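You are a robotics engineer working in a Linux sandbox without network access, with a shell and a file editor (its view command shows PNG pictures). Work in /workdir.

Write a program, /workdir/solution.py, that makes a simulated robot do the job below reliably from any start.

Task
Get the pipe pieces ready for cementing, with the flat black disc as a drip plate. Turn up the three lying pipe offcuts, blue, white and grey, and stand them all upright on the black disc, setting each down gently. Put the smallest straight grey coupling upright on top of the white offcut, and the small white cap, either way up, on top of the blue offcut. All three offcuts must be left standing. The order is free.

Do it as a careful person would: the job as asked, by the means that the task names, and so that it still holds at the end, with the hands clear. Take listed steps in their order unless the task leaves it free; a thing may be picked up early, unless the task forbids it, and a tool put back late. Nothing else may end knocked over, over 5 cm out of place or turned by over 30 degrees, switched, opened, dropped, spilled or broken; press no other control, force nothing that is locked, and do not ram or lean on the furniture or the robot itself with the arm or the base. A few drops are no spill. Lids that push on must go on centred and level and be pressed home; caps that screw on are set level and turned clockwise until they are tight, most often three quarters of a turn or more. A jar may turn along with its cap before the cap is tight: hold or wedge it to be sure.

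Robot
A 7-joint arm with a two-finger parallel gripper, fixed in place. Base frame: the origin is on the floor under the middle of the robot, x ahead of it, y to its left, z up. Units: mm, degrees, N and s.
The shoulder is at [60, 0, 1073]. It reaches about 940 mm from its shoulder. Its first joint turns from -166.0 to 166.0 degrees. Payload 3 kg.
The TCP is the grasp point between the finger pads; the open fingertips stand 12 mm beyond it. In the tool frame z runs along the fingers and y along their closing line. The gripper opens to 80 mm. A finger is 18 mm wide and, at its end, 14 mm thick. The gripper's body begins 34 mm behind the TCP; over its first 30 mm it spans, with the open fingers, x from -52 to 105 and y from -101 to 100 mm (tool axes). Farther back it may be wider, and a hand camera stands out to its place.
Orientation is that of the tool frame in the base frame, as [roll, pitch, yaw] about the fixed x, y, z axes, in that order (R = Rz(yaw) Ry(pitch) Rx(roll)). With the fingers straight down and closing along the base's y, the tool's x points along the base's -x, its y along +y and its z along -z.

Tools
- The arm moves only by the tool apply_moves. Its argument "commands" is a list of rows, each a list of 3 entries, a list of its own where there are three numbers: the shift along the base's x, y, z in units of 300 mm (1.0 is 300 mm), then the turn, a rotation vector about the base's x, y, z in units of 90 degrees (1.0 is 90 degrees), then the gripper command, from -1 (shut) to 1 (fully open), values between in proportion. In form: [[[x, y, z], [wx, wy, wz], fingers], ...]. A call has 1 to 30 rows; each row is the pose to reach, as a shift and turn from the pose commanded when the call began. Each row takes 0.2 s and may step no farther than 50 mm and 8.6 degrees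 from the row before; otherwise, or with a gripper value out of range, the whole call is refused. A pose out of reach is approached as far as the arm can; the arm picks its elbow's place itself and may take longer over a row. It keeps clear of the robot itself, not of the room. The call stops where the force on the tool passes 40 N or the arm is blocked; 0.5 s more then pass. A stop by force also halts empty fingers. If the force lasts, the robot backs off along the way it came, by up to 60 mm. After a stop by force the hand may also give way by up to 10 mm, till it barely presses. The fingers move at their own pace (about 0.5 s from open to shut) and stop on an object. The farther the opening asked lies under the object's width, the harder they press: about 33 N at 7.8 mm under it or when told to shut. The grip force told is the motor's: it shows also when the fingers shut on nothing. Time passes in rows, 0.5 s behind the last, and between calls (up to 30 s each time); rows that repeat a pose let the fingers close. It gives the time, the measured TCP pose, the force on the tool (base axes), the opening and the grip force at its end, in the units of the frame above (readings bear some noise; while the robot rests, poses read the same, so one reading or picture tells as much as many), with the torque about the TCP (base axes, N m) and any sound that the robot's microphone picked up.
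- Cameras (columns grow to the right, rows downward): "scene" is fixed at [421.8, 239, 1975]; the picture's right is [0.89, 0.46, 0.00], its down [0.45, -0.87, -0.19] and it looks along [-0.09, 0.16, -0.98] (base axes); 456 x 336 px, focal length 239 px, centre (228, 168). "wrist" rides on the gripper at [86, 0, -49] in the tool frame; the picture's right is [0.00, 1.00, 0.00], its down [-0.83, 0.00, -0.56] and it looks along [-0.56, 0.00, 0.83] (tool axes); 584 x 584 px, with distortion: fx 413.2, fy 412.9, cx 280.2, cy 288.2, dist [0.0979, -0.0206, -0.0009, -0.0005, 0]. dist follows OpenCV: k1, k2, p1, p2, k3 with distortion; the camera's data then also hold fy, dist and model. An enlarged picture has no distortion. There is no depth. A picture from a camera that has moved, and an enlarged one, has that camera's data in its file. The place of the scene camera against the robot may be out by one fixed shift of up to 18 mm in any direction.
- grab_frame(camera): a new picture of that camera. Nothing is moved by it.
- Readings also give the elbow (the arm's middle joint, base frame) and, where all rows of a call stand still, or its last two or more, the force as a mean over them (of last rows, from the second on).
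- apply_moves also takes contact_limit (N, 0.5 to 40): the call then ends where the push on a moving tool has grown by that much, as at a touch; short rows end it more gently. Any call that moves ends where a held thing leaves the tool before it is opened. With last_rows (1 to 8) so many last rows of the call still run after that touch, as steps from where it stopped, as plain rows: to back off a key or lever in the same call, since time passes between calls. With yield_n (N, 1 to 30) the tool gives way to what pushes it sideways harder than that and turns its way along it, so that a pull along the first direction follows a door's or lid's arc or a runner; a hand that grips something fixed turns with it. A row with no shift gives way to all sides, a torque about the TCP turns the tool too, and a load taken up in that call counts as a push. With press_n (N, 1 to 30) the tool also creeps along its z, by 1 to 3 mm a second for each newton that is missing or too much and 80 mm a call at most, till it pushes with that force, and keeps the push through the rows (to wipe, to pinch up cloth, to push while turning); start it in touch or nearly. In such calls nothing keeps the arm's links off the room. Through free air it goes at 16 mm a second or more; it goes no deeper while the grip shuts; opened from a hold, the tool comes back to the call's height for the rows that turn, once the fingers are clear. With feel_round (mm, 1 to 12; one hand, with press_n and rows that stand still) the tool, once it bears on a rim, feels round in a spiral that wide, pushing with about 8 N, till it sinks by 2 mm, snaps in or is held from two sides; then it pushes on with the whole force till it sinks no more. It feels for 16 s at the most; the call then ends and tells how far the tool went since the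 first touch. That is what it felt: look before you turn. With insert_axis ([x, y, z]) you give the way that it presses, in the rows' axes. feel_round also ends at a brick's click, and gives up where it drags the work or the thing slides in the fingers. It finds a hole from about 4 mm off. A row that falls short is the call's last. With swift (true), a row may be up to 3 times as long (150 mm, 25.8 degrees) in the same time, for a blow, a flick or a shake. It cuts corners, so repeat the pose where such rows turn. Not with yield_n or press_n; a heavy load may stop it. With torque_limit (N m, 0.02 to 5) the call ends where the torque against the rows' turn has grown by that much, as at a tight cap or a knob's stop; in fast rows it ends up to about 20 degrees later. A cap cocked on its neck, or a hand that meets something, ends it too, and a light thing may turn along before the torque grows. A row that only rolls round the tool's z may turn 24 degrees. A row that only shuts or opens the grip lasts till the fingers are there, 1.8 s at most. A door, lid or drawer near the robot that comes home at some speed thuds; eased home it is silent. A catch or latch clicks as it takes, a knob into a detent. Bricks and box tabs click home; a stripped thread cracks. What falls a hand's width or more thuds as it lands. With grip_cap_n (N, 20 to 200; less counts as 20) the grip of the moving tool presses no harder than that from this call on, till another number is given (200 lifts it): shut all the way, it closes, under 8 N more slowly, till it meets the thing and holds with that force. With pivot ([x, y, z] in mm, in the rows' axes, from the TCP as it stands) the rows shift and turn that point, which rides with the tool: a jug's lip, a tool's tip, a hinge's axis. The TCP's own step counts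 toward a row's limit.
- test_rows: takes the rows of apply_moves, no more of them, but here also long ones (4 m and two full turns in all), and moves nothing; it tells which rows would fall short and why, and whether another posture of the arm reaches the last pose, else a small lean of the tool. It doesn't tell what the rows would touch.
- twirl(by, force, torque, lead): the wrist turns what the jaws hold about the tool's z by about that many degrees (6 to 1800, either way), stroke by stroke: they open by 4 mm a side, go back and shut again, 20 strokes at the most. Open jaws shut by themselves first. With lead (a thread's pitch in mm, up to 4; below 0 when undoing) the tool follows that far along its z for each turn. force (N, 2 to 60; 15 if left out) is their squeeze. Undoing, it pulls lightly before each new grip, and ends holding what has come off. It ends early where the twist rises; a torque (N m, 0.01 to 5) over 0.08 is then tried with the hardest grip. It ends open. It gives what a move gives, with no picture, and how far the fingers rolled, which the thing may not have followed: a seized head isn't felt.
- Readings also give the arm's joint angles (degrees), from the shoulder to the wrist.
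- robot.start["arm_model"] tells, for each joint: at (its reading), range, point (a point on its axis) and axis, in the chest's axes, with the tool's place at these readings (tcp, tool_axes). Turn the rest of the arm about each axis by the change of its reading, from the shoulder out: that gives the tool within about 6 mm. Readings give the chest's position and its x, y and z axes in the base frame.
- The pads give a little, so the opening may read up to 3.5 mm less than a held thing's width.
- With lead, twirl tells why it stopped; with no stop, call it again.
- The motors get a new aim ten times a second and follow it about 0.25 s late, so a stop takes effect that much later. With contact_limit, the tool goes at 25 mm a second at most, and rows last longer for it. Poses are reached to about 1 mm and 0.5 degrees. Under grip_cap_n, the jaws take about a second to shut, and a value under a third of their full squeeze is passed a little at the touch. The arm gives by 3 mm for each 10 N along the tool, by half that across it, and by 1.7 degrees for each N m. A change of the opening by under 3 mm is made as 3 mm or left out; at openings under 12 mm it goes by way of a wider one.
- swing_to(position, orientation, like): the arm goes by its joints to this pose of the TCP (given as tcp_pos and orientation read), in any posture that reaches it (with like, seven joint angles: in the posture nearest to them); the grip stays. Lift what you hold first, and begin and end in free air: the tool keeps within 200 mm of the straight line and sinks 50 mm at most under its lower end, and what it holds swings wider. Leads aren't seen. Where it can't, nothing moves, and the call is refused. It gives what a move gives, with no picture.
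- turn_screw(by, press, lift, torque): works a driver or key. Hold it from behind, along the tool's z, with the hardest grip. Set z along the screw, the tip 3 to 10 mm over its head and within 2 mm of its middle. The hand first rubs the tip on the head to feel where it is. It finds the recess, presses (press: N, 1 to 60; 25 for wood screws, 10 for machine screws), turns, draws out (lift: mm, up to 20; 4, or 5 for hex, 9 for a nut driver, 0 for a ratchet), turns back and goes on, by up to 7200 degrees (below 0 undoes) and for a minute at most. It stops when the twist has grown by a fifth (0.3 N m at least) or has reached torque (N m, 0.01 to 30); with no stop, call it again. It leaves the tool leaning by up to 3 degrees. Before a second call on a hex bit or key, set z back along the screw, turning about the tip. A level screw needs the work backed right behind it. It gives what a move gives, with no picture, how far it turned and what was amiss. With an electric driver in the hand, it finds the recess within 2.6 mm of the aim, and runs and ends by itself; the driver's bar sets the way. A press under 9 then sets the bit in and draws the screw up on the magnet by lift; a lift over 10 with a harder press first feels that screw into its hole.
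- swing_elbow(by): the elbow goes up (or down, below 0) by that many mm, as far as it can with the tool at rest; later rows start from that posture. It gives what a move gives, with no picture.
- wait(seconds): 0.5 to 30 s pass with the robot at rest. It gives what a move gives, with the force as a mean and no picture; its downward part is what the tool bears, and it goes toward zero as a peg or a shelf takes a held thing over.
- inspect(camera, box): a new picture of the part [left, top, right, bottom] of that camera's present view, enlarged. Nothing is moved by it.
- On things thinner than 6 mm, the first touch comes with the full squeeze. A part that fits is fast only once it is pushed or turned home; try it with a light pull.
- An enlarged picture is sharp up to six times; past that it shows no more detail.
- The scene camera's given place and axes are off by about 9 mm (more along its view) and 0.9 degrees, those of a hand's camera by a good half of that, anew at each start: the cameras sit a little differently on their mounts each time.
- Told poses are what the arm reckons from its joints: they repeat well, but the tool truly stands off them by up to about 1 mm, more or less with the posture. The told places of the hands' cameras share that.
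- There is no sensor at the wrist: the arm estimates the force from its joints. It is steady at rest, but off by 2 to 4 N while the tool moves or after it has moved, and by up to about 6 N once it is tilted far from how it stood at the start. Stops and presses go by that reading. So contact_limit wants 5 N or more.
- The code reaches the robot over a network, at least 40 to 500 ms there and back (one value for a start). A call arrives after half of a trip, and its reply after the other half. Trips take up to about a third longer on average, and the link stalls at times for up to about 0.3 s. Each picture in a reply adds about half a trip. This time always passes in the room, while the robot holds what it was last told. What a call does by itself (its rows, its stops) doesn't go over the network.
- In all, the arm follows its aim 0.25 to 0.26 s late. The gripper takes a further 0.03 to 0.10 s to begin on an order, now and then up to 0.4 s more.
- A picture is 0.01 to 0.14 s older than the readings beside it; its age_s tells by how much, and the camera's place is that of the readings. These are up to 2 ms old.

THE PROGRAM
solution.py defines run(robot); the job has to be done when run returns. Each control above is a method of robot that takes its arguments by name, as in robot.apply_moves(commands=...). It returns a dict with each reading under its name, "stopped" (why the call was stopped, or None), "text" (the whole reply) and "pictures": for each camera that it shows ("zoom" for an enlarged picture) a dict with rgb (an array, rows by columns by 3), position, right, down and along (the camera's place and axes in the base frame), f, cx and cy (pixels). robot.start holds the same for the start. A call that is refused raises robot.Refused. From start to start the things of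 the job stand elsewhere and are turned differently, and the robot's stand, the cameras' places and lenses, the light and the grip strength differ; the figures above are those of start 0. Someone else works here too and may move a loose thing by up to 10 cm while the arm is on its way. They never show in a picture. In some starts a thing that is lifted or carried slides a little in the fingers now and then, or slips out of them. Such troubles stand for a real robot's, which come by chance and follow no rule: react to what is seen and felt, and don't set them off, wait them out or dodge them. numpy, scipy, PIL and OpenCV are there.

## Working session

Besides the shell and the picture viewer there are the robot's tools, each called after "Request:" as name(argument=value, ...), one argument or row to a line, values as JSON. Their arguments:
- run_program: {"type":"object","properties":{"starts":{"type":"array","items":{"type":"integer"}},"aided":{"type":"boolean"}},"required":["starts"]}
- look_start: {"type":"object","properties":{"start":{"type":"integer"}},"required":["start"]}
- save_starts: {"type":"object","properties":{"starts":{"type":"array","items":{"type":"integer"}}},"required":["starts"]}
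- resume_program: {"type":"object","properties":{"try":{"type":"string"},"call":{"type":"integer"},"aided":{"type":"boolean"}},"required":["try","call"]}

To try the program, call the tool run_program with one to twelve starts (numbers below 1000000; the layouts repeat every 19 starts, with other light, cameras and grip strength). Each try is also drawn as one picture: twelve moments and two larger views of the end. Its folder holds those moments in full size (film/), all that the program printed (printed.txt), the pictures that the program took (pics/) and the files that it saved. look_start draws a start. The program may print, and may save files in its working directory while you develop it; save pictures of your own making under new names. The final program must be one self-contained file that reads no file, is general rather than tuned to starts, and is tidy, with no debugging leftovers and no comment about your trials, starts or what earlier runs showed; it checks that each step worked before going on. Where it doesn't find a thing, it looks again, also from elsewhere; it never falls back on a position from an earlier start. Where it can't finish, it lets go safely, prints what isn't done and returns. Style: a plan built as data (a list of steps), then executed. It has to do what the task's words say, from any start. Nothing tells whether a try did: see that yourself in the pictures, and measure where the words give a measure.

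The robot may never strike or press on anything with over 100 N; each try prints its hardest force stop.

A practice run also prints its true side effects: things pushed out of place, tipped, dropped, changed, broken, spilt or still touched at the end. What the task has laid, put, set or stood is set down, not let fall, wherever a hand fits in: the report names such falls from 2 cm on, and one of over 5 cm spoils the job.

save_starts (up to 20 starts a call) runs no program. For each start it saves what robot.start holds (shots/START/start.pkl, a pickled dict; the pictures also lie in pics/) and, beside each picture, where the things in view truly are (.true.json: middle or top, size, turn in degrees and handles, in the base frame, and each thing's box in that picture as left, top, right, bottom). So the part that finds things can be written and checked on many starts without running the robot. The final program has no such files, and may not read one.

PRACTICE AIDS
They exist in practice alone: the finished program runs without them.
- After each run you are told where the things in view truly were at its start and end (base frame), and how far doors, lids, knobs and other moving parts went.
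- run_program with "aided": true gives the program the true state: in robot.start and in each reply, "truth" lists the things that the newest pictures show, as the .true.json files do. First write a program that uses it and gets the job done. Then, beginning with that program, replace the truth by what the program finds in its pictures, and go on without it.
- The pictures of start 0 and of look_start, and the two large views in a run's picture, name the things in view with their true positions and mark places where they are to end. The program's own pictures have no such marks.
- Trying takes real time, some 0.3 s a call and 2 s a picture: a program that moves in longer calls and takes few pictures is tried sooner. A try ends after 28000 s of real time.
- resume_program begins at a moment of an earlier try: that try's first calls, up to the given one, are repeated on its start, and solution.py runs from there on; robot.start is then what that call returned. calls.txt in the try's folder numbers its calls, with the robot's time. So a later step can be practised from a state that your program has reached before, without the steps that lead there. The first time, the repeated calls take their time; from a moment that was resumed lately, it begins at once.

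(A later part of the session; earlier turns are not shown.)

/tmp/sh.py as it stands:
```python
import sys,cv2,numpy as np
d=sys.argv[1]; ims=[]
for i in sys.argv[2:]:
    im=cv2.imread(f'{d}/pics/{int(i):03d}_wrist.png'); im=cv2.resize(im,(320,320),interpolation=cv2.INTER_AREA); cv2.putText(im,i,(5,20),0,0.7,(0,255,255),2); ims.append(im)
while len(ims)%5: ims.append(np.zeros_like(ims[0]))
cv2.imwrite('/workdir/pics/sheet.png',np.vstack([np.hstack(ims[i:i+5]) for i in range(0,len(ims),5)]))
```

Request:
run_program(
  starts=[506,507,508,509,510,511],
)

```text
start 506: the program ran to its end; ended at 399 s after 259 calls; force stops 0; side effects: none; picture: runs/042_start506/film.png
truly, at the start (base frame, mm): pipe offcut middle [510.0, -110.0, 875.0], turned -90.0 degrees; reactor disc middle [684.0, -300.0, 863.0], turned 41.0 degrees; pipe coupling middle [581.0, 351.0, 884.0], turned 179.0 degrees; pipe offcut middle [520.0, -280.0, 875.0], turned -90.0 degrees; pipe offcut middle [495.0, -450.0, 875.0], turned -90.0 degrees; end cap middle [425.0, 19.0, 868.0], turned 79.0 degrees; small parts bin middle [875.0, -100.0, 1230.0], turned -180.0 degrees
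truly, at the end (base frame, mm): pipe offcut middle [679.0, -256.0, 917.0], turned -53.0 degrees; reactor disc middle [684.0, -300.0, 863.0], turned 41.0 degrees; pipe coupling middle [680.0, -256.0, 987.0], turned 84.0 degrees; pipe offcut middle [709.0, -313.0, 907.0], turned -11.0 degrees; pipe offcut middle [647.0, -325.0, 932.0], turned 0.0 degrees; end cap middle [415.0, 89.0, 868.0], turned 82.0 degrees; small parts bin middle [875.0, -100.0, 1230.0], turned -180.0 degrees; thread tape middle [875.0, 120.0, 1182.0], turned 124.0 degrees; small parts bin middle [875.0, 120.0, 1200.0], turned -180.0 degrees
Trying again: the fingers did not close on the white cap.
Trying again: found no way to take the white cap.
Trying again: found no way to take the white cap.
Trying again: found no way to take the white cap.
Trying again: found no way to take the white cap.
Trying again: found no way to take the white cap.
Trying again: found no way to take the white cap.
Trying again: found no way to take the white cap.
Trying again: found no way to take the white cap.
Trying again: found no way to take the white cap.
Trying again: found no way to take the white cap.
Trying again: found no way to take the white cap.
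Not done: the white cap is not seen standing on the blue offcut.

start 507: the program ran to its end; ended at 407 s after 230 calls; force stops 0; side effects: none; picture: runs/042_start507/film.png
truly, at the start (base frame, mm): pipe offcut middle [474.0, 248.0, 875.0], turned -45.0 degrees; reactor disc middle [795.0, 259.0, 863.0], turned -105.0 degrees; pipe coupling middle [198.0, 623.0, 884.0], turned -136.0 degrees; pipe offcut middle [601.0, 134.0, 875.0], turned -45.0 degrees; pipe offcut middle [704.0, -3.0, 875.0], turned -45.0 degrees; end cap middle [638.0, 217.0, 868.0], turned -42.0 degrees
truly, at the end (base frame, mm): pipe offcut middle [760.0, 287.0, 917.0], turned -22.0 degrees; reactor disc middle [795.0, 259.0, 863.0], turned -105.0 degrees; pipe coupling middle [762.0, 288.0, 987.0], turned 146.0 degrees; pipe offcut middle [822.0, 269.0, 907.0], turned 4.0 degrees; pipe offcut middle [786.0, 215.0, 932.0], turned -163.0 degrees; end cap middle [786.0, 217.0, 1005.0], turned 134.0 degrees; small parts bin middle [802.0, 435.0, 1230.0], turned -135.0 degrees; cable gland middle [725.0, 513.0, 1219.0], turned 168.0 degrees; small parts bin middle [725.0, 513.0, 1230.0], turned -135.0 degrees

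start 508: the program ran to its end; ended at 583 s after 311 calls; force stops 0; side effects: none; picture: runs/042_start508/film.png
truly, at the start (base frame, mm): pipe offcut middle [297.0, 354.0, 875.0], turned -45.0 degrees; reactor disc middle [757.0, 323.0, 863.0], turned -133.0 degrees; pipe coupling middle [21.0, 729.0, 884.0], turned -136.0 degrees; pipe offcut middle [424.0, 240.0, 875.0], turned -45.0 degrees; pipe offcut middle [527.0, 103.0, 875.0], turned -45.0 degrees; end cap middle [488.0, 325.0, 868.0], turned -153.0 degrees; parts tray middle [141.0, 665.0, 915.0], turned -132.0 degrees; pipe coupling middle [79.0, 686.0, 892.0], turned -131.0 degrees; pipe coupling middle [-12.0, 681.0, 887.0], turned -121.0 degrees; pipe elbow middle [241.0, 659.0, 883.0], turned -122.0 degrees
truly, at the end (base frame, mm): pipe offcut middle [720.0, 348.0, 917.0], turned -86.0 degrees; reactor disc middle [757.0, 323.0, 863.0], turned -133.0 degrees; pipe coupling middle [718.0, 347.0, 987.0], turned 89.0 degrees; pipe offcut middle [783.0, 337.0, 907.0], turned -66.0 degrees; pipe offcut middle [753.0, 278.0, 932.0], turned 22.0 degrees; end cap middle [753.0, 280.0, 1005.0], turned 139.0 degrees; thread tape middle [703.0, 463.0, 1212.0], turned -19.0 degrees; small parts bin middle [703.0, 463.0, 1230.0], turned -135.0 degrees; flare nut middle [626.0, 541.0, 1214.0], turned 101.0 degrees; small parts bin middle [626.0, 541.0, 1230.0], turned -135.0 degrees
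Trying again: the grey offcut is no longer in the fingers.
Trying again: the white offcut is no longer in the fingers.

start 509: the program ran to its end; ended at 422 s after 232 calls; force stops 0; side effects: none; picture: runs/042_start509/film.png
truly, at the start (base frame, mm): pipe offcut middle [560.0, -160.0, 875.0], turned -90.0 degrees; reactor disc middle [818.0, -453.0, 863.0], turned 117.0 degrees; pipe coupling middle [631.0, 300.0, 884.0], turned 178.0 degrees; pipe offcut middle [570.0, -330.0, 875.0], turned -90.0 degrees; pipe offcut middle [545.0, -500.0, 875.0], turned -90.0 degrees; end cap middle [650.0, -327.0, 868.0], turned -34.0 degrees
truly, at the end (base frame, mm): pipe offcut middle [818.0, -412.0, 917.0], turned -164.0 degrees; reactor disc middle [818.0, -453.0, 863.0], turned 117.0 degrees; pipe coupling middle [819.0, -415.0, 987.0], turned 33.0 degrees; pipe offcut middle [841.0, -466.0, 907.0], turned -147.0 degrees; pipe offcut middle [778.0, -474.0, 932.0], turned 116.0 degrees; end cap middle [780.0, -473.0, 1005.0], turned 164.0 degrees; thread tape middle [925.0, -370.0, 1212.0], turned -64.0 degrees; small parts bin middle [925.0, -370.0, 1230.0], turned 180.0 degrees; flare nut middle [925.0, -260.0, 1214.0], turned 56.0 degrees; small parts bin middle [925.0, -260.0, 1230.0], turned 180.0 degrees; cable gland middle [925.0, -150.0, 1219.0], turned 123.0 degrees; small parts bin middle [925.0, -150.0, 1230.0], turned 180.0 degrees

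start 510: the program ran to its end; ended at 353 s after 230 calls; force stops 0; side effects: none; picture: runs/042_start510/film.png
truly, at the start (base frame, mm): pipe offcut middle [438.0, 212.0, 875.0], turned -45.0 degrees; reactor disc middle [719.0, 296.0, 863.0], turned -94.0 degrees; pipe coupling middle [163.0, 588.0, 884.0], turned -136.0 degrees; pipe offcut middle [566.0, 99.0, 875.0], turned -45.0 degrees; pipe offcut middle [668.0, -39.0, 875.0], turned -45.0 degrees; end cap middle [544.0, -30.0, 868.0], turned 58.0 degrees; small parts bin middle [767.0, 400.0, 1230.0], turned -135.0 degrees; flare nut middle [767.0, 400.0, 1214.0], turned 101.0 degrees; small parts bin middle [689.0, 477.0, 1230.0], turned -135.0 degrees; cable gland middle [689.0, 477.0, 1219.0], turned 168.0 degrees; small parts bin middle [845.0, 322.0, 1230.0], turned -135.0 degrees; thread tape middle [845.0, 322.0, 1212.0], turned -19.0 degrees
truly, at the end (base frame, mm): pipe offcut middle [682.0, 322.0, 917.0], turned -18.0 degrees; reactor disc middle [719.0, 296.0, 863.0], turned -94.0 degrees; pipe coupling middle [683.0, 321.0, 987.0], turned 97.0 degrees; pipe offcut middle [745.0, 309.0, 907.0], turned 24.0 degrees; pipe offcut middle [714.0, 252.0, 932.0], turned 35.0 degrees; end cap middle [715.0, 254.0, 1005.0], turned -8.0 degrees; thread tape middle [845.0, 322.0, 1212.0], turned -19.0 degrees; small parts bin middle [845.0, 322.0, 1230.0], turned -135.0 degrees; flare nut middle [767.0, 400.0, 1214.0], turned 101.0 degrees; small parts bin middle [767.0, 400.0, 1230.0], turned -135.0 degrees; cable gland middle [689.0, 477.0, 1219.0], turned 168.0 degrees; small parts bin middle [689.0, 477.0, 1230.0], turned -135.0 degrees

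start 511: the program ran to its end; ended at 425 s after 259 calls; force stops 0; side effects: none; picture: runs/042_start511/film.png
truly, at the start (base frame, mm): pipe offcut middle [509.0, 283.0, 875.0], turned -45.0 degrees; reactor disc middle [768.0, 301.0, 863.0], turned -21.0 degrees; pipe coupling middle [233.0, 659.0, 884.0], turned -136.0 degrees; pipe offcut middle [636.0, 170.0, 875.0], turned -45.0 degrees; pipe offcut middle [739.0, 32.0, 875.0], turned -45.0 degrees; end cap middle [589.0, 374.0, 868.0], turned -50.0 degrees; parts tray middle [353.0, 594.0, 915.0], turned -132.0 degrees; pipe coupling middle [291.0, 615.0, 892.0], turned -131.0 degrees
truly, at the end (base frame, mm): pipe offcut middle [731.0, 329.0, 917.0], turned -19.0 degrees; reactor disc middle [768.0, 301.0, 863.0], turned -21.0 degrees; pipe coupling middle [731.0, 329.0, 987.0], turned 100.0 degrees; pipe offcut middle [794.0, 314.0, 907.0], turned 8.0 degrees; pipe offcut middle [762.0, 259.0, 932.0], turned 20.0 degrees; end cap middle [762.0, 260.0, 1005.0], turned -72.0 degrees; small parts bin middle [916.0, 393.0, 1230.0], turned -135.0 degrees
Trying again: the blue offcut is no longer in the fingers.
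```

```bash
cd /workdir; ls runs/042_start506/pics/*.png | sed 's/.*\///; s/_wrist.png//' | tr '\n' ' '; tail -62 runs/042_start506/calls.txt | paste - - - -; python /tmp/sh.py runs/042_start506 $(ls runs/042_start506/pics/*wrist.png | sed 's/.*\///; s/_wrist.png//' | tail -20)
```

```text
000_scene.png 000 004 009 013 018 023 027 032 037 042 050 054 059 064 072 079 088 092 099 108 113 121 128 135 138 144 149 154 159 166 174 177 183 192 197 204 210 214 219 225 230 242 247 252 256 260 265 269 273 278 282 286 290 295 198 309.4 s wait	199 309.5 s grab_frame	200 311.1 s apply_moves	201 313.7 s apply_moves
202 315.2 s apply_moves	203 316.6 s apply_moves	204 318.3 s apply_moves	205 318.8 s test_rows
206 320.8 s apply_moves	207 322.8 s apply_moves	208 324.1 s apply_moves	209 325.2 s wait
210 325.3 s grab_frame	211 326.6 s test_rows	212 330.3 s apply_moves	213 333.9 s apply_moves
214 335.0 s wait	215 335.1 s grab_frame	216 338.0 s test_rows	217 339.2 s apply_moves
218 340.3 s wait	219 340.4 s grab_frame	220 343.3 s test_rows	221 344.6 s apply_moves
222 345.7 s wait	223 345.8 s grab_frame	224 348.7 s test_rows	225 349.9 s apply_moves
226 351.0 s wait	227 351.1 s grab_frame	228 354.1 s test_rows	229 355.4 s apply_moves
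230 356.5 s wait	231 356.6 s grab_frame	232 359.7 s test_rows	233 360.9 s apply_moves
234 362.0 s wait	235 362.2 s grab_frame	236 365.4 s test_rows	237 366.6 s apply_moves
238 367.7 s wait	239 367.8 s grab_frame	240 371.0 s test_rows	241 372.2 s apply_moves
242 373.4 s wait	243 373.5 s grab_frame	244 376.7 s test_rows	245 377.9 s apply_moves
246 379.0 s wait	247 379.1 s grab_frame	248 382.5 s test_rows	249 383.7 s apply_moves
250 384.8 s wait	251 384.9 s grab_frame	252 388.3 s test_rows	253 389.5 s apply_moves
254 390.6 s wait	255 390.8 s grab_frame	256 393.9 s test_rows	257 397.5 s apply_moves
258 398.6 s wait	259 398.8 s grab_frame		
```

View /workdir/pics/sheet.png

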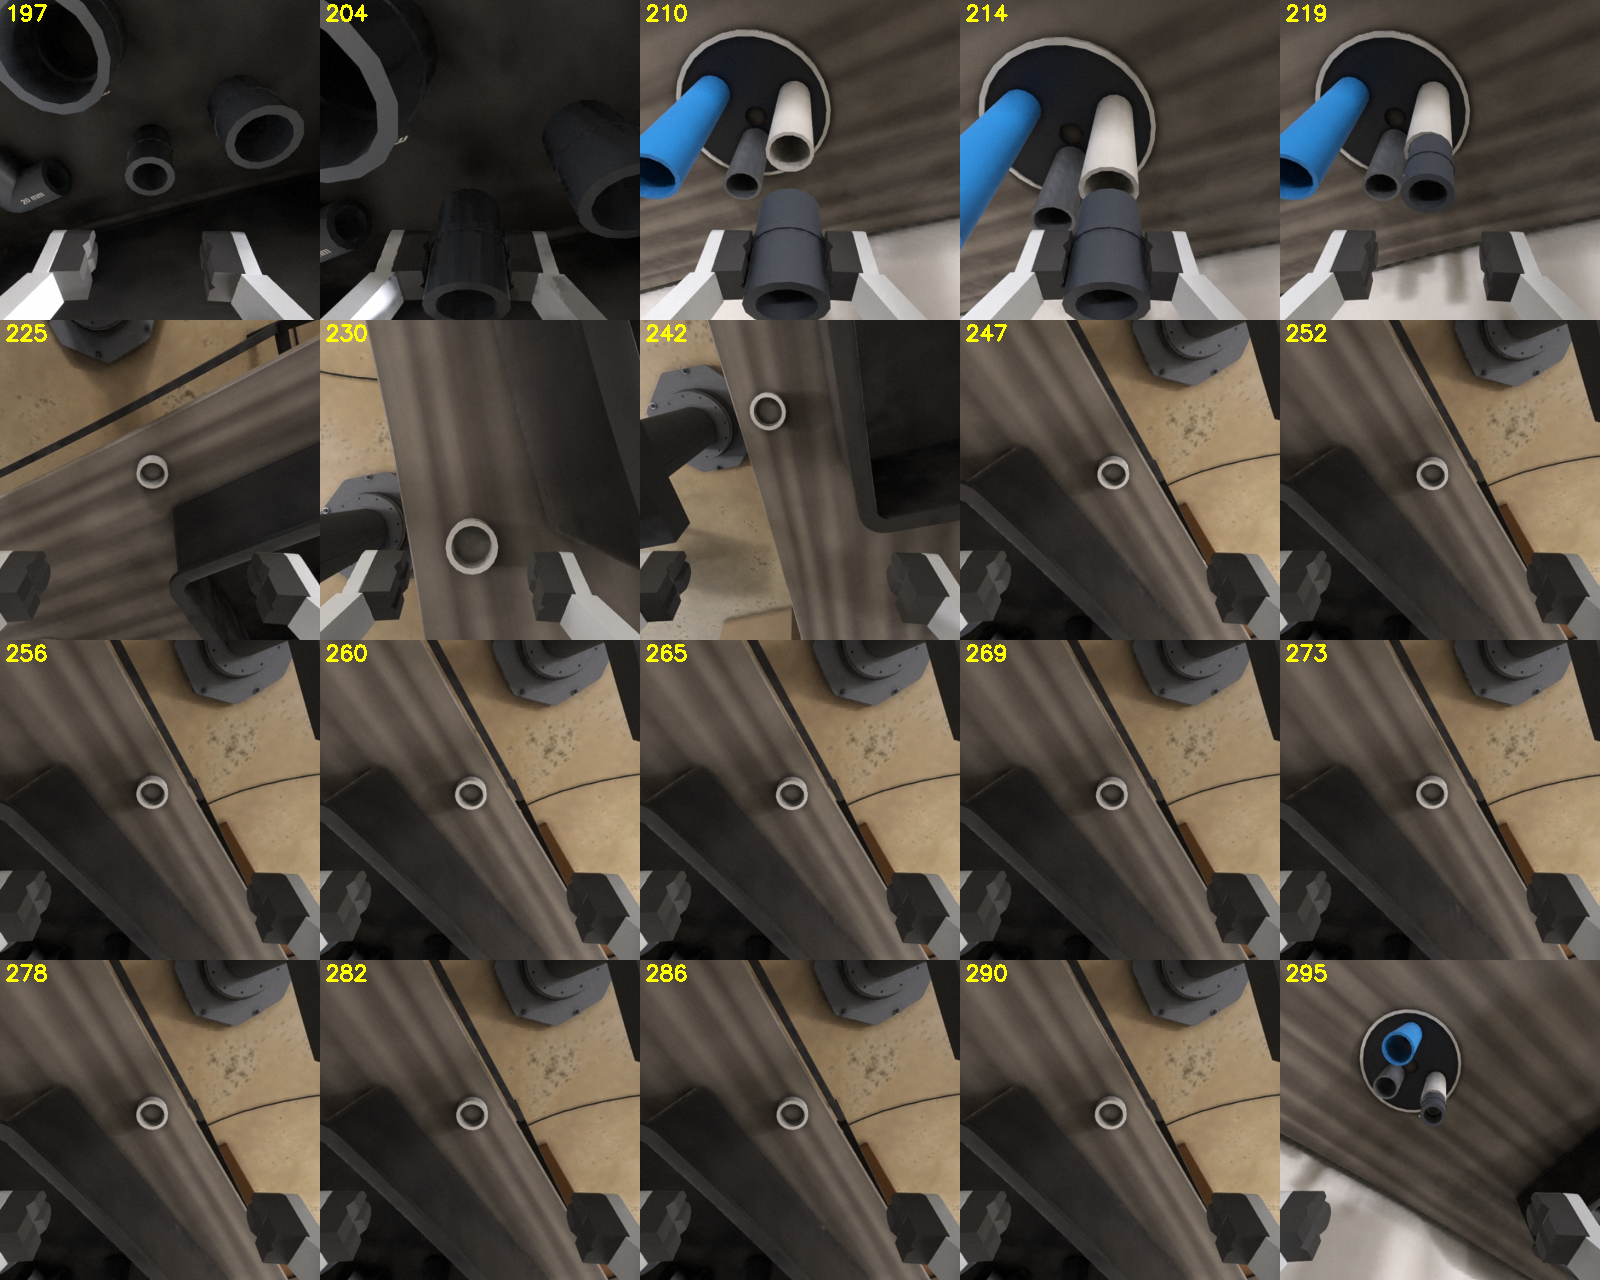

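View /workdir/runs/042_start506/film.png

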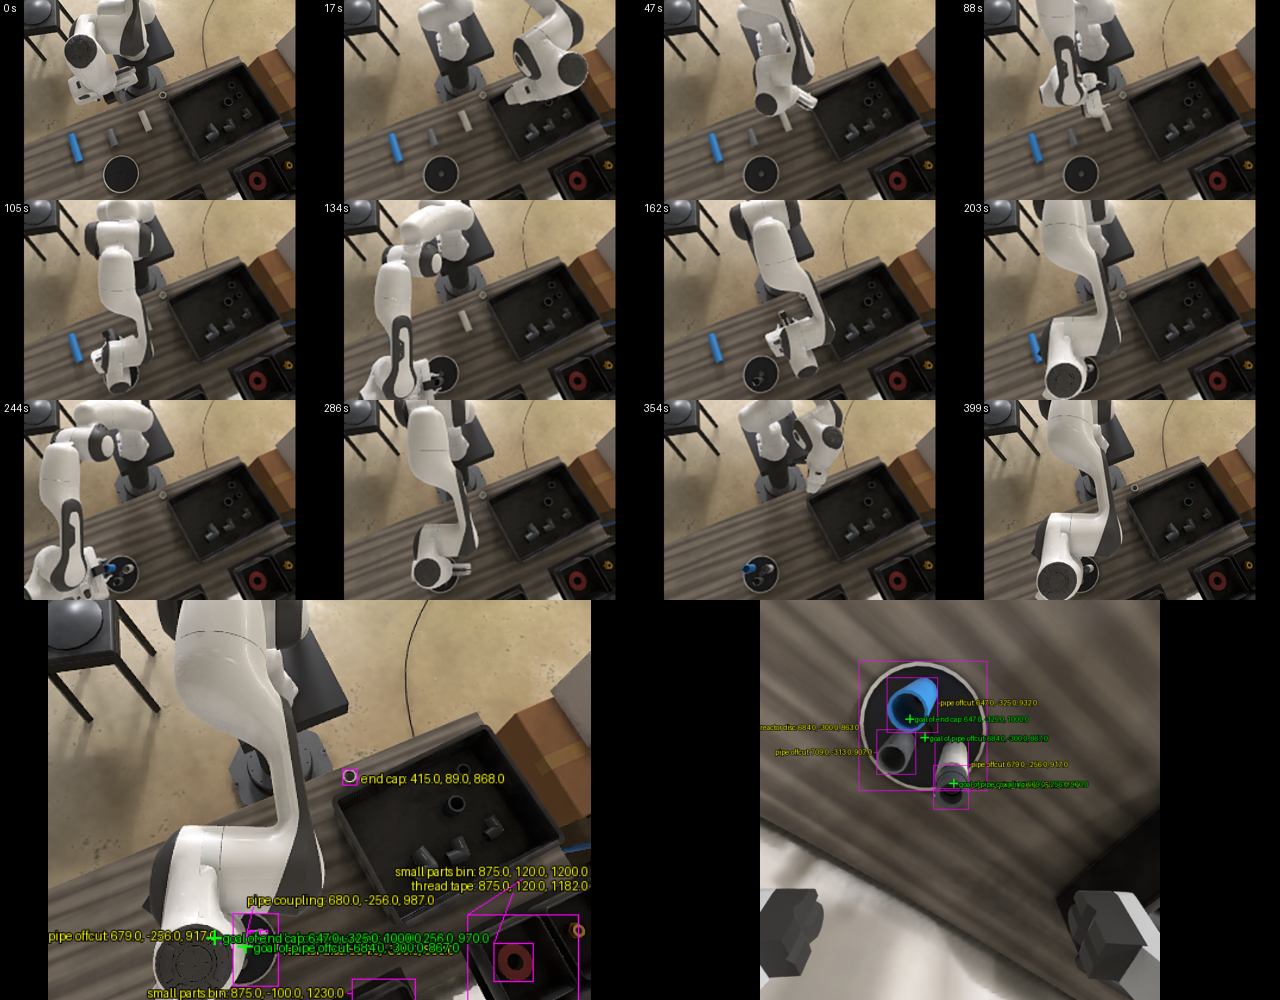

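```bash
cd /workdir; cat dev/p2_plan.py
```

```text
# --------------------------------------------------------------------------- the robot's own shape

def loft(layers, spacing=12.0):
    """Points on the skin of a body whose cross-sections are given as (z, x0, x1, y0, y1)."""
    def steps(a, b, size):
        return np.linspace(a, b, int(np.ceil(size / spacing)) + 1)

    layers = np.array(layers, float)
    cuts = [layers[0]]
    for a, b in zip(layers, layers[1:]):
        cuts += list(steps(a, b, abs(b[0] - a[0]))[1:])
    return np.array([(x, y, z) for i, (z, x0, x1, y0, y1) in enumerate(cuts)
                     for x in steps(x0, x1, x1 - x0) for y in steps(y0, y1, y1 - y0)
                     if i == 0 or x in (x0, x1) or y in (y0, y1)])


def balls(points, radius):
    return np.c_[points, np.full(len(points), radius)]


FINGER = balls(loft([(12, -9, 9, 0, 14), (-8, -9, 9, 0, 15), (-24, -11, 11, 12, 26),
                     (-34, -11, 11, 12, 26)], 9.0), 1.5)
PALM = np.vstack([
    balls(loft([(-34, -18, 18, -94, 94), (-46, -21, 21, -101, 100), (-94, -31, 31, -104, 102),
                (-118, -30, 30, -104, 102)]), 4.0),
    balls(loft([(-46, -52, -31, -17, 17), (-86, -52, -31, -17, 17)]), 4.0),
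    balls(loft([(-47, 94, 96, -21, 21), (-62, 75, 107, -21, 21), (-68, 78, 111, -21, 21),
                (-83, 90, 92, -21, 21)]), 8.0),
    balls(np.linspace((30, 0, -92), (80, 0, -68), 6), 9.0),
    balls(np.linspace((0, 0, -140), (0, 0, -255), 5), 58.0),
    balls(np.array([(0, -65, -135)]), 42.0),
])


LEVER = 300.0                                            # mm that count as much as a radian
LEAST_BEND = 8.0                                         # of the wrist, which may flip as it goes through straight


def hand_shape(opening, held=None):
    """The hand, with what it holds, as balls (x, y, z, radius with a margin) in the tool frame."""
    finger = FINGER + (0, opening / 2, 0, 0)
    parts = [PALM, finger, finger * (1, -1, 1, 1)]
    if held is not None:
        parts.append(balls(held.skin(), 0.0))
    return np.vstack(parts)


class Arm:
    """The arm's kinematics, to tell beforehand what it reaches and where its wrist will be."""

    def __init__(self, start):
        model, chest = start["arm_model"], np.array(start["chest axes"])
        self.at, self.range = np.array(model["at"]), np.array(model["range"])
        self.points = np.array(model["point"]) @ chest + start["chest position"]
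        self.axes = np.array(model["axis"]) @ chest
        self.tcp = np.array(model["tcp"]) @ chest + start["chest position"]
        self.tool = (np.array(model["tool_axes"]) @ chest).T
        self.shoulder = self.points[1]

    def forward(self, joints):
        turn, shift = np.tile(np.eye(3), (len(joints), 1, 1)), np.zeros((len(joints), 3))
        points, axes = [], []
        for point, axis, angle in zip(self.points, self.axes, (joints - self.at).T):
            points.append(turn @ point + shift)
            axes.append(turn @ axis)
            turn = turn @ Rotation.from_rotvec(np.outer(angle, axis), degrees=True).as_matrix()
            shift = points[-1] - turn @ point
        return turn @ self.tcp + shift, turn @ self.tool, np.stack(points, 1), np.stack(axes, 1)

    def step(self, joints, poses, rest=0.0):
        """The least change of the joints toward the poses, and the error before it; `rest` lifts the elbow."""
        tcp, tool, points, axes = self.forward(joints)
        twist = Rotation.from_matrix(tool_axes(poses) @ tool.transpose(0, 2, 1)).as_rotvec()
        error = np.c_[(poses[:, :3] - tcp) / LEVER, twist][..., None]
        jac = np.concatenate([np.cross(axes, tcp[:, None] - points) / LEVER, axes], 2)
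        pull = -rest * np.radians(joints * (0, 0, 1, 0, 0.3, 0, 0))[..., None]
        gram = jac.transpose(0, 2, 1) @ jac + 2e-3 * np.eye(6)
        change = np.degrees(pull + jac @ np.linalg.solve(gram, error - jac.transpose(0, 2, 1) @ pull))
        return np.clip(change[..., 0], -25, 25), np.linalg.norm(error[..., 0], axis=1)

    def solve(self, poses):
        """Per pose: whether it is reached with the elbow on top, and the joint angles."""
        facing = bearing(poses[:, :3] - 200 * tool_axes(poses)[:, :, 2] - self.shoulder)
        joints = np.tile([0.0, 15, 0, 115, 0, 50, 0], (len(poses), 1))
        joints[:, 0], joints[:, 6] = facing, facing - poses[:, 3]
        joints[:, 5] -= poses[:, 4] * np.cos(np.radians(joints[:, 6]))
        low, high = self.range[:, 0] + (5, 5, 5, 21, 10, 0, 8), self.range[:, 1] - (5, 5, 5, 14, 10, 4, 8)
        low[5] = LEAST_BEND
        for rest in np.r_[np.full(14, 0.5), np.zeros(6)]:
            change, error = self.step(joints, poses, rest)
            joints = np.clip(joints + change, low, high)
        return error < 0.006, joints

    def track(self, joints, poses):
        """The joint angles that the real arm goes through, as it follows these poses with the least turning."""
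        trail = [joints[None]]
        for pose in np.repeat(poses[:, None], 2, axis=0):
            trail.append(trail[-1] + self.step(trail[-1], pose)[0])
        return np.vstack(trail)

    def links(self, joints):
        """Points along the wrist and the forearm."""
        _, _, points, axes = self.forward(joints)
        wrist, across, forearm = points[:, 5], axes[:, 5], axes[:, 4]
        return np.stack([wrist, wrist + 70 * across, wrist - 70 * across, wrist - 110 * forearm,
                         wrist - 220 * forearm, points[:, 3]], 1)


# --------------------------------------------------------------------------- planning of moves

LINK_RADIUS = 68.0
TRAVEL_MARGIN, HEADROOM = 14.0, 42.0                     # from things, and over the bench top
HOVER = 65.0


def stretch(a, b, mm, degrees):
    """How many steps of the given size lie between two poses."""
    return max(np.linalg.norm((b - a)[:3]) / mm, np.linalg.norm((b - a)[3:]) / degrees)


def sampled(path, mm=12.0, degrees=5.0):
    legs = [np.linspace(a, b, int(stretch(a, b, mm, degrees)) + 2)[1:] for a, b in zip(path, path[1:])]
    return np.vstack([path[0]] + legs)


def ranked(cost):
    """Indices of the finite costs, the lowest first."""
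    return np.argsort(cost)[:np.isfinite(cost).sum()]


class Planner:
    """Finds poses and paths that keep the hand, its load and the arm off the room."""

    def __init__(self, arm, room):
        self.arm, self.room = arm, room
        self.random = np.random.default_rng(0)

    def gaps(self, poses, shape):
        """The hand's distance from each solid thing (rows) at each pose (columns)."""
        points = poses[:, None, :3] + shape[:, :3] @ tool_axes(poses).transpose(0, 2, 1)
        return (self.room.distances(points) - shape[:, 3]).min(2)

    def gap(self, poses, shape):
        return self.gaps(poses, shape).min(0)

    def strain(self, poses):
        """How awkward each pose is for the arm; infinite where it is out of reach or in the way."""
        reached, joints = self.arm.solve(poses)
        clear = self.room.distances(self.arm.links(joints)).min((0, 2)) > LINK_RADIUS
        to_limit = np.minimum(joints - self.arm.range[:, 0], self.arm.range[:, 1] - joints)
        cost = (np.maximum(0, 1 - to_limit / 35) ** 2).sum(1) + (joints[:, 2] / 45) ** 2 + (joints[:, 4] / 90) ** 2
        return np.where(reached & clear, cost + np.maximum(0, 1 - joints[:, 5] / 30) ** 2, np.inf)

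    def rate(self, outer, inner, shape):
        """Cost of going straight between each outer and inner pose; infinite where that fails."""
        cost = self.strain(inner) if len(inner) else np.zeros(0)
        for part in np.linspace(0, 1, 6):
            alive = np.flatnonzero(np.isfinite(cost))
            if not len(alive):
                break
            poses = inner[alive] + part * (outer - inner)[alive]
            gaps = self.gaps(poses, shape)
            cost[alive] += np.where(gaps.min(0) > 0, (np.clip(1 - gaps / 15, 0, 1) ** 2).sum(0), np.inf)
            if part == 1:
                cost[alive] = (cost[alive] + self.strain(poses)) / 2
        return cost

    def hover(self, poses, distance=HOVER):
        """Where the hand closes in from: overhead or, under the shelf, drawn back along its fingers."""
        under = self.room.bench.depth(poses[..., :3]) > SHELF_FRONT
        return shifted(poses, distance * np.where(under[..., None], -tool_axes(poses)[..., 2], UP))

    def azimuths(self, point, step=15.0):
        """The hand's azimuths that the last joint may allow at this place."""
        return bearing(point - self.arm.shoulder) + np.arange(-135.0, 225.0, step)

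    def passable(self, path, shape):
        """Whether a path keeps its distance; next to its ends it may be as close as they are."""
        poses = sampled(path)
        ends = self.gaps(poses[[0, -1]], shape)
        margins = np.r_[HEADROOM, np.full(len(ends) - 1, TRAVEL_MARGIN)][:, None]
        moved = np.r_[0, np.cumsum(np.linalg.norm(np.diff(poses, axis=0) * (1, 1, 1, 2, 2, 2), axis=1))]
        allowed = [np.minimum(end[:, None], margins) - 1.0 + margins * np.maximum(way - 60, 0) / 70
                   for end, way in zip(ends.T, (moved, moved[-1] - moved))]
        need = np.minimum(margins, np.minimum(*allowed))
        for part in (slice(2, None, 4), slice(None)):
            if np.any(self.gaps(poses[part], shape) < need[:, part]):
                return False
        return bool(np.isfinite(self.strain(poses[2:-1:2])).all()) if len(poses) > 3 else True

    def suits_arm(self, joints, path):
        """Whether the arm, setting out with these joint angles, keeps its wrist bent and off the room."""
        trail = self.arm.track(joints, sampled(path, 25.0, 6.0))
        beyond = np.maximum(self.arm.range[:, 0] - trail, trail - self.arm.range[:, 1])
        return (beyond.max() < 1 and trail[:, 5].min() > min(LEAST_BEND / 2, joints[5] - 2)
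                and self.room.distances(self.arm.links(trail)).min() > LINK_RADIUS - 12)

    def routes(self, start, joints, goals, shape):
        """Clear paths to one goal after another, the low and direct ones first and the awkward ones last."""
        awkward = []
        for goal in goals[self.gap(goals, shape) > 0][:8]:
            for path in itertools.islice(filter(partial(self.passable, shape=shape), self.route_ideas(start, goal)), 6):
                if self.suits_arm(joints, path):
                    yield path
                else:
                    awkward.append(path)
        yield from awkward

    def route_ideas(self, start, goal):
        back = -heading(self.room.bench.yaw)
        yield [start, goal]
        for height, retreat in sorted(itertools.product((15, 35, 60, 90, 130, 180), (0, 70, 150)),
                                      key=lambda pair: pair[0] + 0.8 * pair[1]):
            ends = []
            for pose in (start, goal):
                drawn = shifted(pose, back * np.clip(self.room.bench.depth(pose[:3]) - 150, 0, retreat))
                ends.append([pose, drawn, shifted(drawn, height * UP)])
            yield ends[0] + ends[1][::-1]
            level = max(start[2], goal[2]) + height - 15
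            ends[0][2], ends[1][2] = (np.r_[end[2][:2], level, end[2][3:]] for end in ends)
            yield ends[0] + ends[1][::-1]
        for _ in range(300):
            ends = []
            for pose in (start, goal):
                away = self.random.uniform(0, 120) * unit(self.random.normal(size=3) + 1.5 * UP + back)
                ends.append(shifted(pose, away * (1, 1, away[2] > 0)))
            middle = (ends[0] + ends[1]) / 2 + self.random.normal(size=6) * (70, 70, 0, 25, 15, 0)
            middle[2] += self.random.uniform(0, 200)
            yield [start, ends[0], middle, ends[1], goal]

    def viewpoints(self, target, distance, slant, azimuth, shape, sides=(0.0,)):
        """Poses from which the hand camera sees the target about as asked, the best first.

        `sides` tells how far to the left or right of the picture's middle the target may show.
        """
        choices = np.array(list(itertools.product(self.azimuths(target), (-62, -48, -34, -22, -10, 2, 14),
                                                  (0.8, 1.0, 1.25), sides)))
        poses = posed(STILL, choices[:, 0], choices[:, 1])
        axes = tool_axes(poses)
        look = unit(axes @ CAMERA_LOOK + choices[:, 3:] * axes[..., 1])
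        poses[:, :3] = target - distance * choices[:, 2:3] * look - axes @ CAMERA_PLACE
        cost = (((np.degrees(np.arccos(-look[:, 2])) - slant) / 22) ** 2 + np.abs(poses[:, 3] - azimuth) / 60
                + 4 * np.abs(choices[:, 2] - 1))
        gaps = self.gaps(poses, shape)
        clear = (gaps[0] > HEADROOM) & (gaps.min(0) > 22)
        if not clear.any():
            return poses[clear]
        sight_lines = target - look[clear, None] * np.arange(35.0, 0.8 * distance, 6)[:, None]
        hidden = self.room.distances(sight_lines).min((0, 2)) < 8
        return poses[clear][ranked(cost[clear] + 3 * hidden + self.strain(poses[clear]))]


# --------------------------------------------------------------------------- planning of grips

@dataclass(frozen=True)
class Grip:
    """`lean` is the hand's tilt once the thing is upright, `depth` the pads' distance from its top.

    A grip `askew` takes a lying thing at any angle, which only serves to get it out of a tight place.
    """
    lean: float
    depth: float
    opening: float
    askew: bool = False


def fingertips(tilt):
    """How far the fingers reach below the TCP at this tilt, with a little to spare."""
    return 2.5 - (FINGER[:, :3] @ tool_axes(posed(STILL, 0, tilt))[2]).min()


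def grips(kind, leans):
    """The grips with these leans, first with room to spare and then in ever tighter forms."""
    for spare, part in ((14.0, 1.0), (9.0, 0.7), (8.0, 0.1)):
        for lean in leans:
            depth = min(part * min(20.0, kind.length / 3.5), kind.length - fingertips(lean))
            yield Grip(lean, depth, 2 * kind.radius + spare)


def release_opening(kind):
    return 2 * kind.radius + 13.0


def pick_poses(tube, grip, azimuths):
    """Hand poses that take the tube in this grip."""
    if tube.upright:
        tilt, ups = grip.lean, np.tile(UP, (len(azimuths), 1))
    else:
        side = 1.0 if grip.lean > 0 else -1.0
        tilt = grip.lean - 90 * side
        if not grip.askew:
            turns = bearing(tube.axis) + np.arange(-540.0, 541.0, 180.0)
            azimuths = turns[(turns >= azimuths[0]) & (turns <= azimuths[-1])]
            if abs(grip.lean) <= 60:                        # to be stood up, so the right way up
                azimuths = azimuths[side * tube.way * (heading(azimuths) @ tube.axis) >= 0]
        ups = side * heading(azimuths)
    places = tube.centre + ups * (tube.kind.length / 2 - grip.depth)
    ground = tube.centre[2] - (tube.kind.length / 2 if tube.upright else tube.kind.radius * FLAT)
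    places[:, 2] = np.maximum(places[:, 2], ground + fingertips(tilt))
    if tube.upright and tube.way < 0:                       # to be laid down, so short of its axis
        places -= 4.5 * np.sign(tilt) * heading(azimuths)
    return posed(places, azimuths, tilt)


def rake_poses(tube, pull, middle_azimuth, opening, on_top):
    """Hand poses with the fingertips behind the thing, or on top of it, to draw it toward `pull`.

    Of open fingers only the trailing one is used. That, a tilt or a roll keeps the palm off a wall.
    """
    turn, tilt, roll, depth = np.array(list(itertools.product(
        (90.0, -90.0) if opening else np.arange(0.0, 360, 45), np.arange(-40.0, 41, 10),
        (0.0, 8.0, 14.0, 19.0) if opening else (0.0, -20.0, 20.0, -38.0, 38.0),
        (0.0,) if on_top else (18.0, 10.0, 5.0)))).T
    side = np.where(turn < 0, -1, 1)
    poses = posed(STILL, nearest_turn(pull + turn, middle_azimuth), tilt, side * roll)
    axes, way, skin = tool_axes(poses), heading(pull), tube.skin() - tube.centre
    finger = FINGER[:, :3] + (0, opening / 2, 0)
    points = finger if opening else np.vstack([finger, finger * (1, -1, 1)])
    points = points * np.c_[side ** 2, side, side ** 2][:, None] @ axes.transpose(0, 2, 1)
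    lowest = points[..., 2].min(1)
    low = points[..., 2] < (lowest + 1.5 * depth + 3)[:, None]
    tips = (points * low[..., None]).sum(1) / low.sum(1)[:, None]
    if not on_top:
        tips += np.outer(np.where(low, points @ way, -np.inf).max(1) - tips @ way + (skin @ -way).max() + 3, way)
    tips[:, 2] = lowest + depth - skin[:, 2].max()
    poses[:, :3] = tube.centre - tips
    return poses[on_top | (axes[..., 2] @ way > -0.45)]     # a finger that leans over the thing would pin it


def as_held(tube, grip, origin, axes):
    """The tube in the tool frame, its axis pointing to the end that is to be on top."""
    held = tube.in_tool(origin, axes)
    if grip.askew:
        return held
    up = tool_axes(posed(STILL, 0, grip.lean))[2]
    flip = 1 if held.axis @ up > 0 else -1
    return Tube(tube.kind, held.centre * (1, 0, 1), flip * unit(held.axis * (1, 0, 1)), flip * tube.way)


def place_poses(held, centres, azimuths, upright=True):
    """Hand poses that bring the held thing's middle to these places, standing or lying."""
    tilt = np.degrees(np.arctan2(-held.axis[0], -held.axis[2]))
    if not upright:
        tilt -= 90 * np.sign(tilt)
    poses = posed(centres, azimuths, tilt)
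    poses[:, :3] -= tool_axes(poses) @ held.centre
    return poses


def standoff(poses):
    """Where the hand waits before setting down, and goes afterwards: drawn back if it leans."""
    back = -45 * np.sign(poses[..., 4:5]) * heading(poses[..., 3]) + 16 * UP
    away = np.where(np.abs(poses[..., 4:5]) > 25, back, 50 * UP)
    return np.concatenate([poses[..., :3] + away, poses[..., 3:]], -1)
```

```bash
cd /workdir; cat dev/t_tray.py | head -40; cat dev/t_reach.py; cat dev/t_back.py; cat dev/reach.sh
```

```text
import pickle,glob,time,sys
for f in sorted(glob.glob('/workdir/dev/p[1-7]_*.py')): exec(open(f).read())
NAMES={(32,100):WHITE,(32,80):GREY,(32,130):BLUE,(34,16):CAP,(28,39):COUPLING,(33,46):MIDDLE_COUPLING,(40,56):LARGE_COUPLING,(150,6):DISC}
import json
class R: pass
def make(n):
    """A job with the true room of a saved start."""
    r=R(); r.start=pickle.load(open(f'shots/{n}/start.pkl','rb')); job=Job(r,PLAN); room=job.room
    T={}
    for t in json.load(open(f'shots/{n}/pics/000_scene.true.json'))['things']:
        k='size' in t and NAMES.get((int(t['size'][0]),int(t['size'][2])))
        if k: T[k]=t
    yaw=T[WHITE]['yaw']+90; w=np.r_[T[WHITE]['centre'][:2],860.]
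    room.bench=Bench(yaw,w@heading(yaw)-130+6,doubt=10); room.tray=Tray(w+110*heading(yaw)+330*heading(yaw+90),yaw+3)
    def loc(u,v,z): return room.tray.centre+u*heading(yaw+3)+v*heading(yaw+93)+z*UP
    room.tubes={MIDDLE_COUPLING:standing(MIDDLE_COUPLING,loc(-91,125,4)),LARGE_COUPLING:standing(LARGE_COUPLING,loc(-26,60,4)),COUPLING:standing(COUPLING,loc(-32,133,4))}
    for k in (WHITE,GREY,BLUE): room.tubes[k]=Tube(k,np.array(T[k]['centre']),heading(yaw))
    for k in (CAP,DISC): room.tubes[k]=standing(k,np.r_[T[k]['centre'][:2],860.])
    places=room.bench.along(np.array([room.tray.centre]+[t.centre for t in room.tubes.values()])); room.span=places.min(),places.max()
    return job,loc
if __name__=='__main__':
    job,loc=make(int(sys.argv[1])); room=job.room
    room.tubes={MIDDLE_COUPLING:standing(MIDDLE_COUPLING,loc(-91,125,4)),LARGE_COUPLING:standing(LARGE_COUPLING,loc(-26,60,4))}
    for v in range(175,20,-15):
        row=''
        for u in range(-125,70,15):
            t=standing(COUPLING,loc(u,v,4))
            if np.hypot(u+32,v-133)>105: row+='     '; continue
            if min(o.distance(t.centre) for k,o in room.tubes.items() if k!=COUPLING)<22: row+='    #'; continue
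            room.tubes[COUPLING]=t; ok='    -'
            for g in grips(COUPLING,(8,0,16,-15,-25,25,-35,35,-45)):
                if len(job.ways_to_pick(t,g)): ok=f'{g.lean:4d}'+('  ,.'[int(g.opening<42)+2*int(g.opening<37)] if g.opening!=37 else ','); break
            row+=ok
        print(f'{v:4d}',row,flush=True)
"""Coverage of take(): python dev/t_reach.py family first count"""
import sys
fam,a,n=sys.argv[1],int(sys.argv[2]),int(sys.argv[3]); SHOW='-s' in sys.argv; sys.argv=sys.argv[:1]
exec(open('/workdir/dev/fake.py').read().split("if __name__")[0])
exec('def top_view'+open('/workdir/dev/fdraw.py').read().split('def top_view')[1].split('ims=[]')[0])
res=Counter(); fails=[]; t0=time.process_time()
for seed in range(a,a+n):
    F=Fake(seed); job=Job(F,PLAN); r=F.room; rng=F.rng
    kind={'stand':COUPLING,'lie':COUPLING,'white':WHITE,'cap':CAP,'pipe':GREY}[fam]
    if kind in (COUPLING,CAP):
        c=r.tubes[DISC].top; ah=bearing(c-job.planner.arm.shoulder)
        for s in PLAN[:3]: r.tubes[s.thing]=standing(s.thing,c+s.spot[0]*heading(ah)+s.spot[1]*heading(ah+90))
    t=r.tubes[kind]
    while True:
        if fam in ('stand','white'): x=replace(t,centre=t.centre+rng.uniform(40,100)*heading(rng.uniform(0,360)))
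        elif fam=='lie': c=t.centre+rng.normal(size=3)*50; x=Tube(kind,np.r_[c[:2],864+13.3],heading(rng.uniform(0,360)),1)
        else:
            c=r.tubes[DISC].centre+rng.normal(size=3)*70-40*heading(r.bench.yaw); c[2]=r.ground(c)
            x=standing(kind,c) if fam=='cap' else Tube(kind,c+FLAT*16*UP,heading(rng.uniform(0,360)))
        if F.free(x,fam in ('cap','pipe')) and r.tray.holds(x.centre)==r.tray.holds(t.centre): break
    r.tubes[kind]=x; room=job.room; room.bench=replace(r.bench,doubt=10); room.tray=r.tray; room.tubes=dict(r.tubes); room.elbows=r.elbows
    pl=room.bench.along(np.array([room.tray.centre]+[u.centre for u in true_room(seed%19).tubes.values()])); room.span=pl.min(),pl.max()
    log=[]
    def rk(k):
        ch=job.choose_rake(room.tubes[k]); stroke,top=ch[1:3]; log.append(('T' if top else 'R')+('c' if len(ch)>3 and not ch[3] else ''))
        SHOW and print('  rake',ch[0][0][3:].round(),stroke.round(),ch[2:])
        room.tubes[k]=replace(room.tubes[k],centre=room.tubes[k].centre+(stroke-3*unit(stroke))*(.4 if top else 1))
    def pk(k,g,p): log.append(('S' if g.askew else 'P') if k==kind else 'a'); job.took=room.tubes.pop(k); SHOW and print('  pick',k.name,g,p[0].round())
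    def aside(): t=job.took; room.tubes[t.kind]=replace(t,centre=job.places_on_bench(t,t.upright)[0][0])
    job.let_go=aside
    job.rake,job.pick,job.find,job.put_aside=rk,pk,lambda k:None,aside
    try: job.take(kind,next(s for s in PLAN if s.thing==kind))
    except Trouble as e:
        log.append('FAIL'); fails.append(seed); cv2.imwrite(f'/tmp/top{fam}{seed}.png',top_view(r,f'{fam}{seed} '+''.join(log)))
    res[''.join(log)]+=1; SHOW and print(seed,log)
print(fam,len(fails),'of',n,'fail',fails,dict(res),'cpu',round((time.process_time()-t0)/n,1))
"""Map of where a fallen coupling can be got back, three offcuts standing: python dev/t_back.py layout [variant.py..]"""
import sys; N=int(sys.argv[1]); VAR=sys.argv[2:]; sys.argv=sys.argv[:1]
exec(open('/workdir/dev/fake.py').read().split("if __name__")[0])
for f in VAR: exec(open(f).read())
def case(n,d,a,yaw,kind=COUPLING,show=False):
    global F
    F=Fake(n); job=Job(F,PLAN); r=F.room
    c=r.tubes[DISC].top; ah=bearing(c-job.planner.arm.shoulder)
    for s in PLAN[:3]: r.tubes[s.thing]=standing(s.thing,c+s.spot[0]*heading(ah)+s.spot[1]*heading(ah+90))
    c=r.bench.point(float(d),r.bench.along(r.tray.centre)+a); c[2]=r.ground(c)
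    x=Tube(kind,c+FLAT*kind.radius*UP,heading(r.bench.yaw+yaw),1) if yaw is not None else replace(standing(kind,c),way=1)
    d0=r.bench.depth(x.centre); keep=r.bench; r.bench=replace(keep,front=keep.front+15); ok=F.free(x,True); r.bench=keep
    if not ok: return ' '
    r.tubes[kind]=x; room=job.room; room.bench=replace(r.bench,doubt=10,low_from=r.bench.along(r.tray.centre)-208); room.tray=r.tray; room.tubes=dict(r.tubes); room.elbows=r.elbows
    pl=room.bench.along(np.array([room.tray.centre]+[u.centre for u in true_room(n%19).tubes.values()])); room.span=pl.min(),pl.max()
    log=[]
    def rk(k):
        ch=job.choose_rake(room.tubes[k]); stroke,top=ch[1:3]; log.append('T' if top else 'R'); show and print('  rake',ch[0][0].round(),stroke.round(),ch[2:])
        room.tubes[k]=replace(room.tubes[k],centre=room.tubes[k].centre+(stroke-3*unit(stroke))*(.5 if top else 1))
    def pk(k,g,p): log.append(('S' if g.askew else 'P') if k==kind else 'a'); job.took=room.tubes.pop(k); show and print('  pick',k.name,g,p[0].round())
    def aside(): t=job.took; room.tubes[t.kind]=replace(t,centre=job.places_on_bench(t,t.upright)[0][0])
    job.rake,job.pick,job.find,job.put_aside,job.let_go=rk,pk,lambda k:None,aside,aside
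    for _ in range(2):
        try: job.take(kind,next(s for s in PLAN if s.thing==kind)); return log[0]
        except Trouble as e:
            if 'still out' not in str(e): break
    return '#'
if __name__=='__main__' and N>=0:
    rng=np.random.default_rng(0); t0=time.process_time(); r=true_room(N); tot=''
    print('layout',N,'front',round(r.bench.front),'tray along',round(r.bench.along(r.tray.centre)),'disc',np.round([r.bench.depth(r.tubes[DISC].centre),r.bench.along(r.tubes[DISC].centre-r.tray.centre)]))
    for d in (440,470,495,515,533):
        row=''.join(case(N,d,a,rng.uniform(0,180)) for a in range(-150,-800,-50)); print(f'{d:4d}',row,flush=True); tot+=row
    print('fail',tot.count('#'),'cpu',round(time.process_time()-t0))
cd /workdir; rm -rf /tmp/vv; mkdir /tmp/vv; cp dev/p[1-7]_*.py /tmp/vv
(for f in stand white cap; do SRC=/tmp/vv python dev/t_reach.py $f 0 100; done > /tmp/c0.txt 2>&1 & for f in lie pipe; do SRC=/tmp/vv python dev/t_reach.py $f 0 100; done > /tmp/c1.txt 2>&1; wait); cat /tmp/c0.txt /tmp/c1.txt
```

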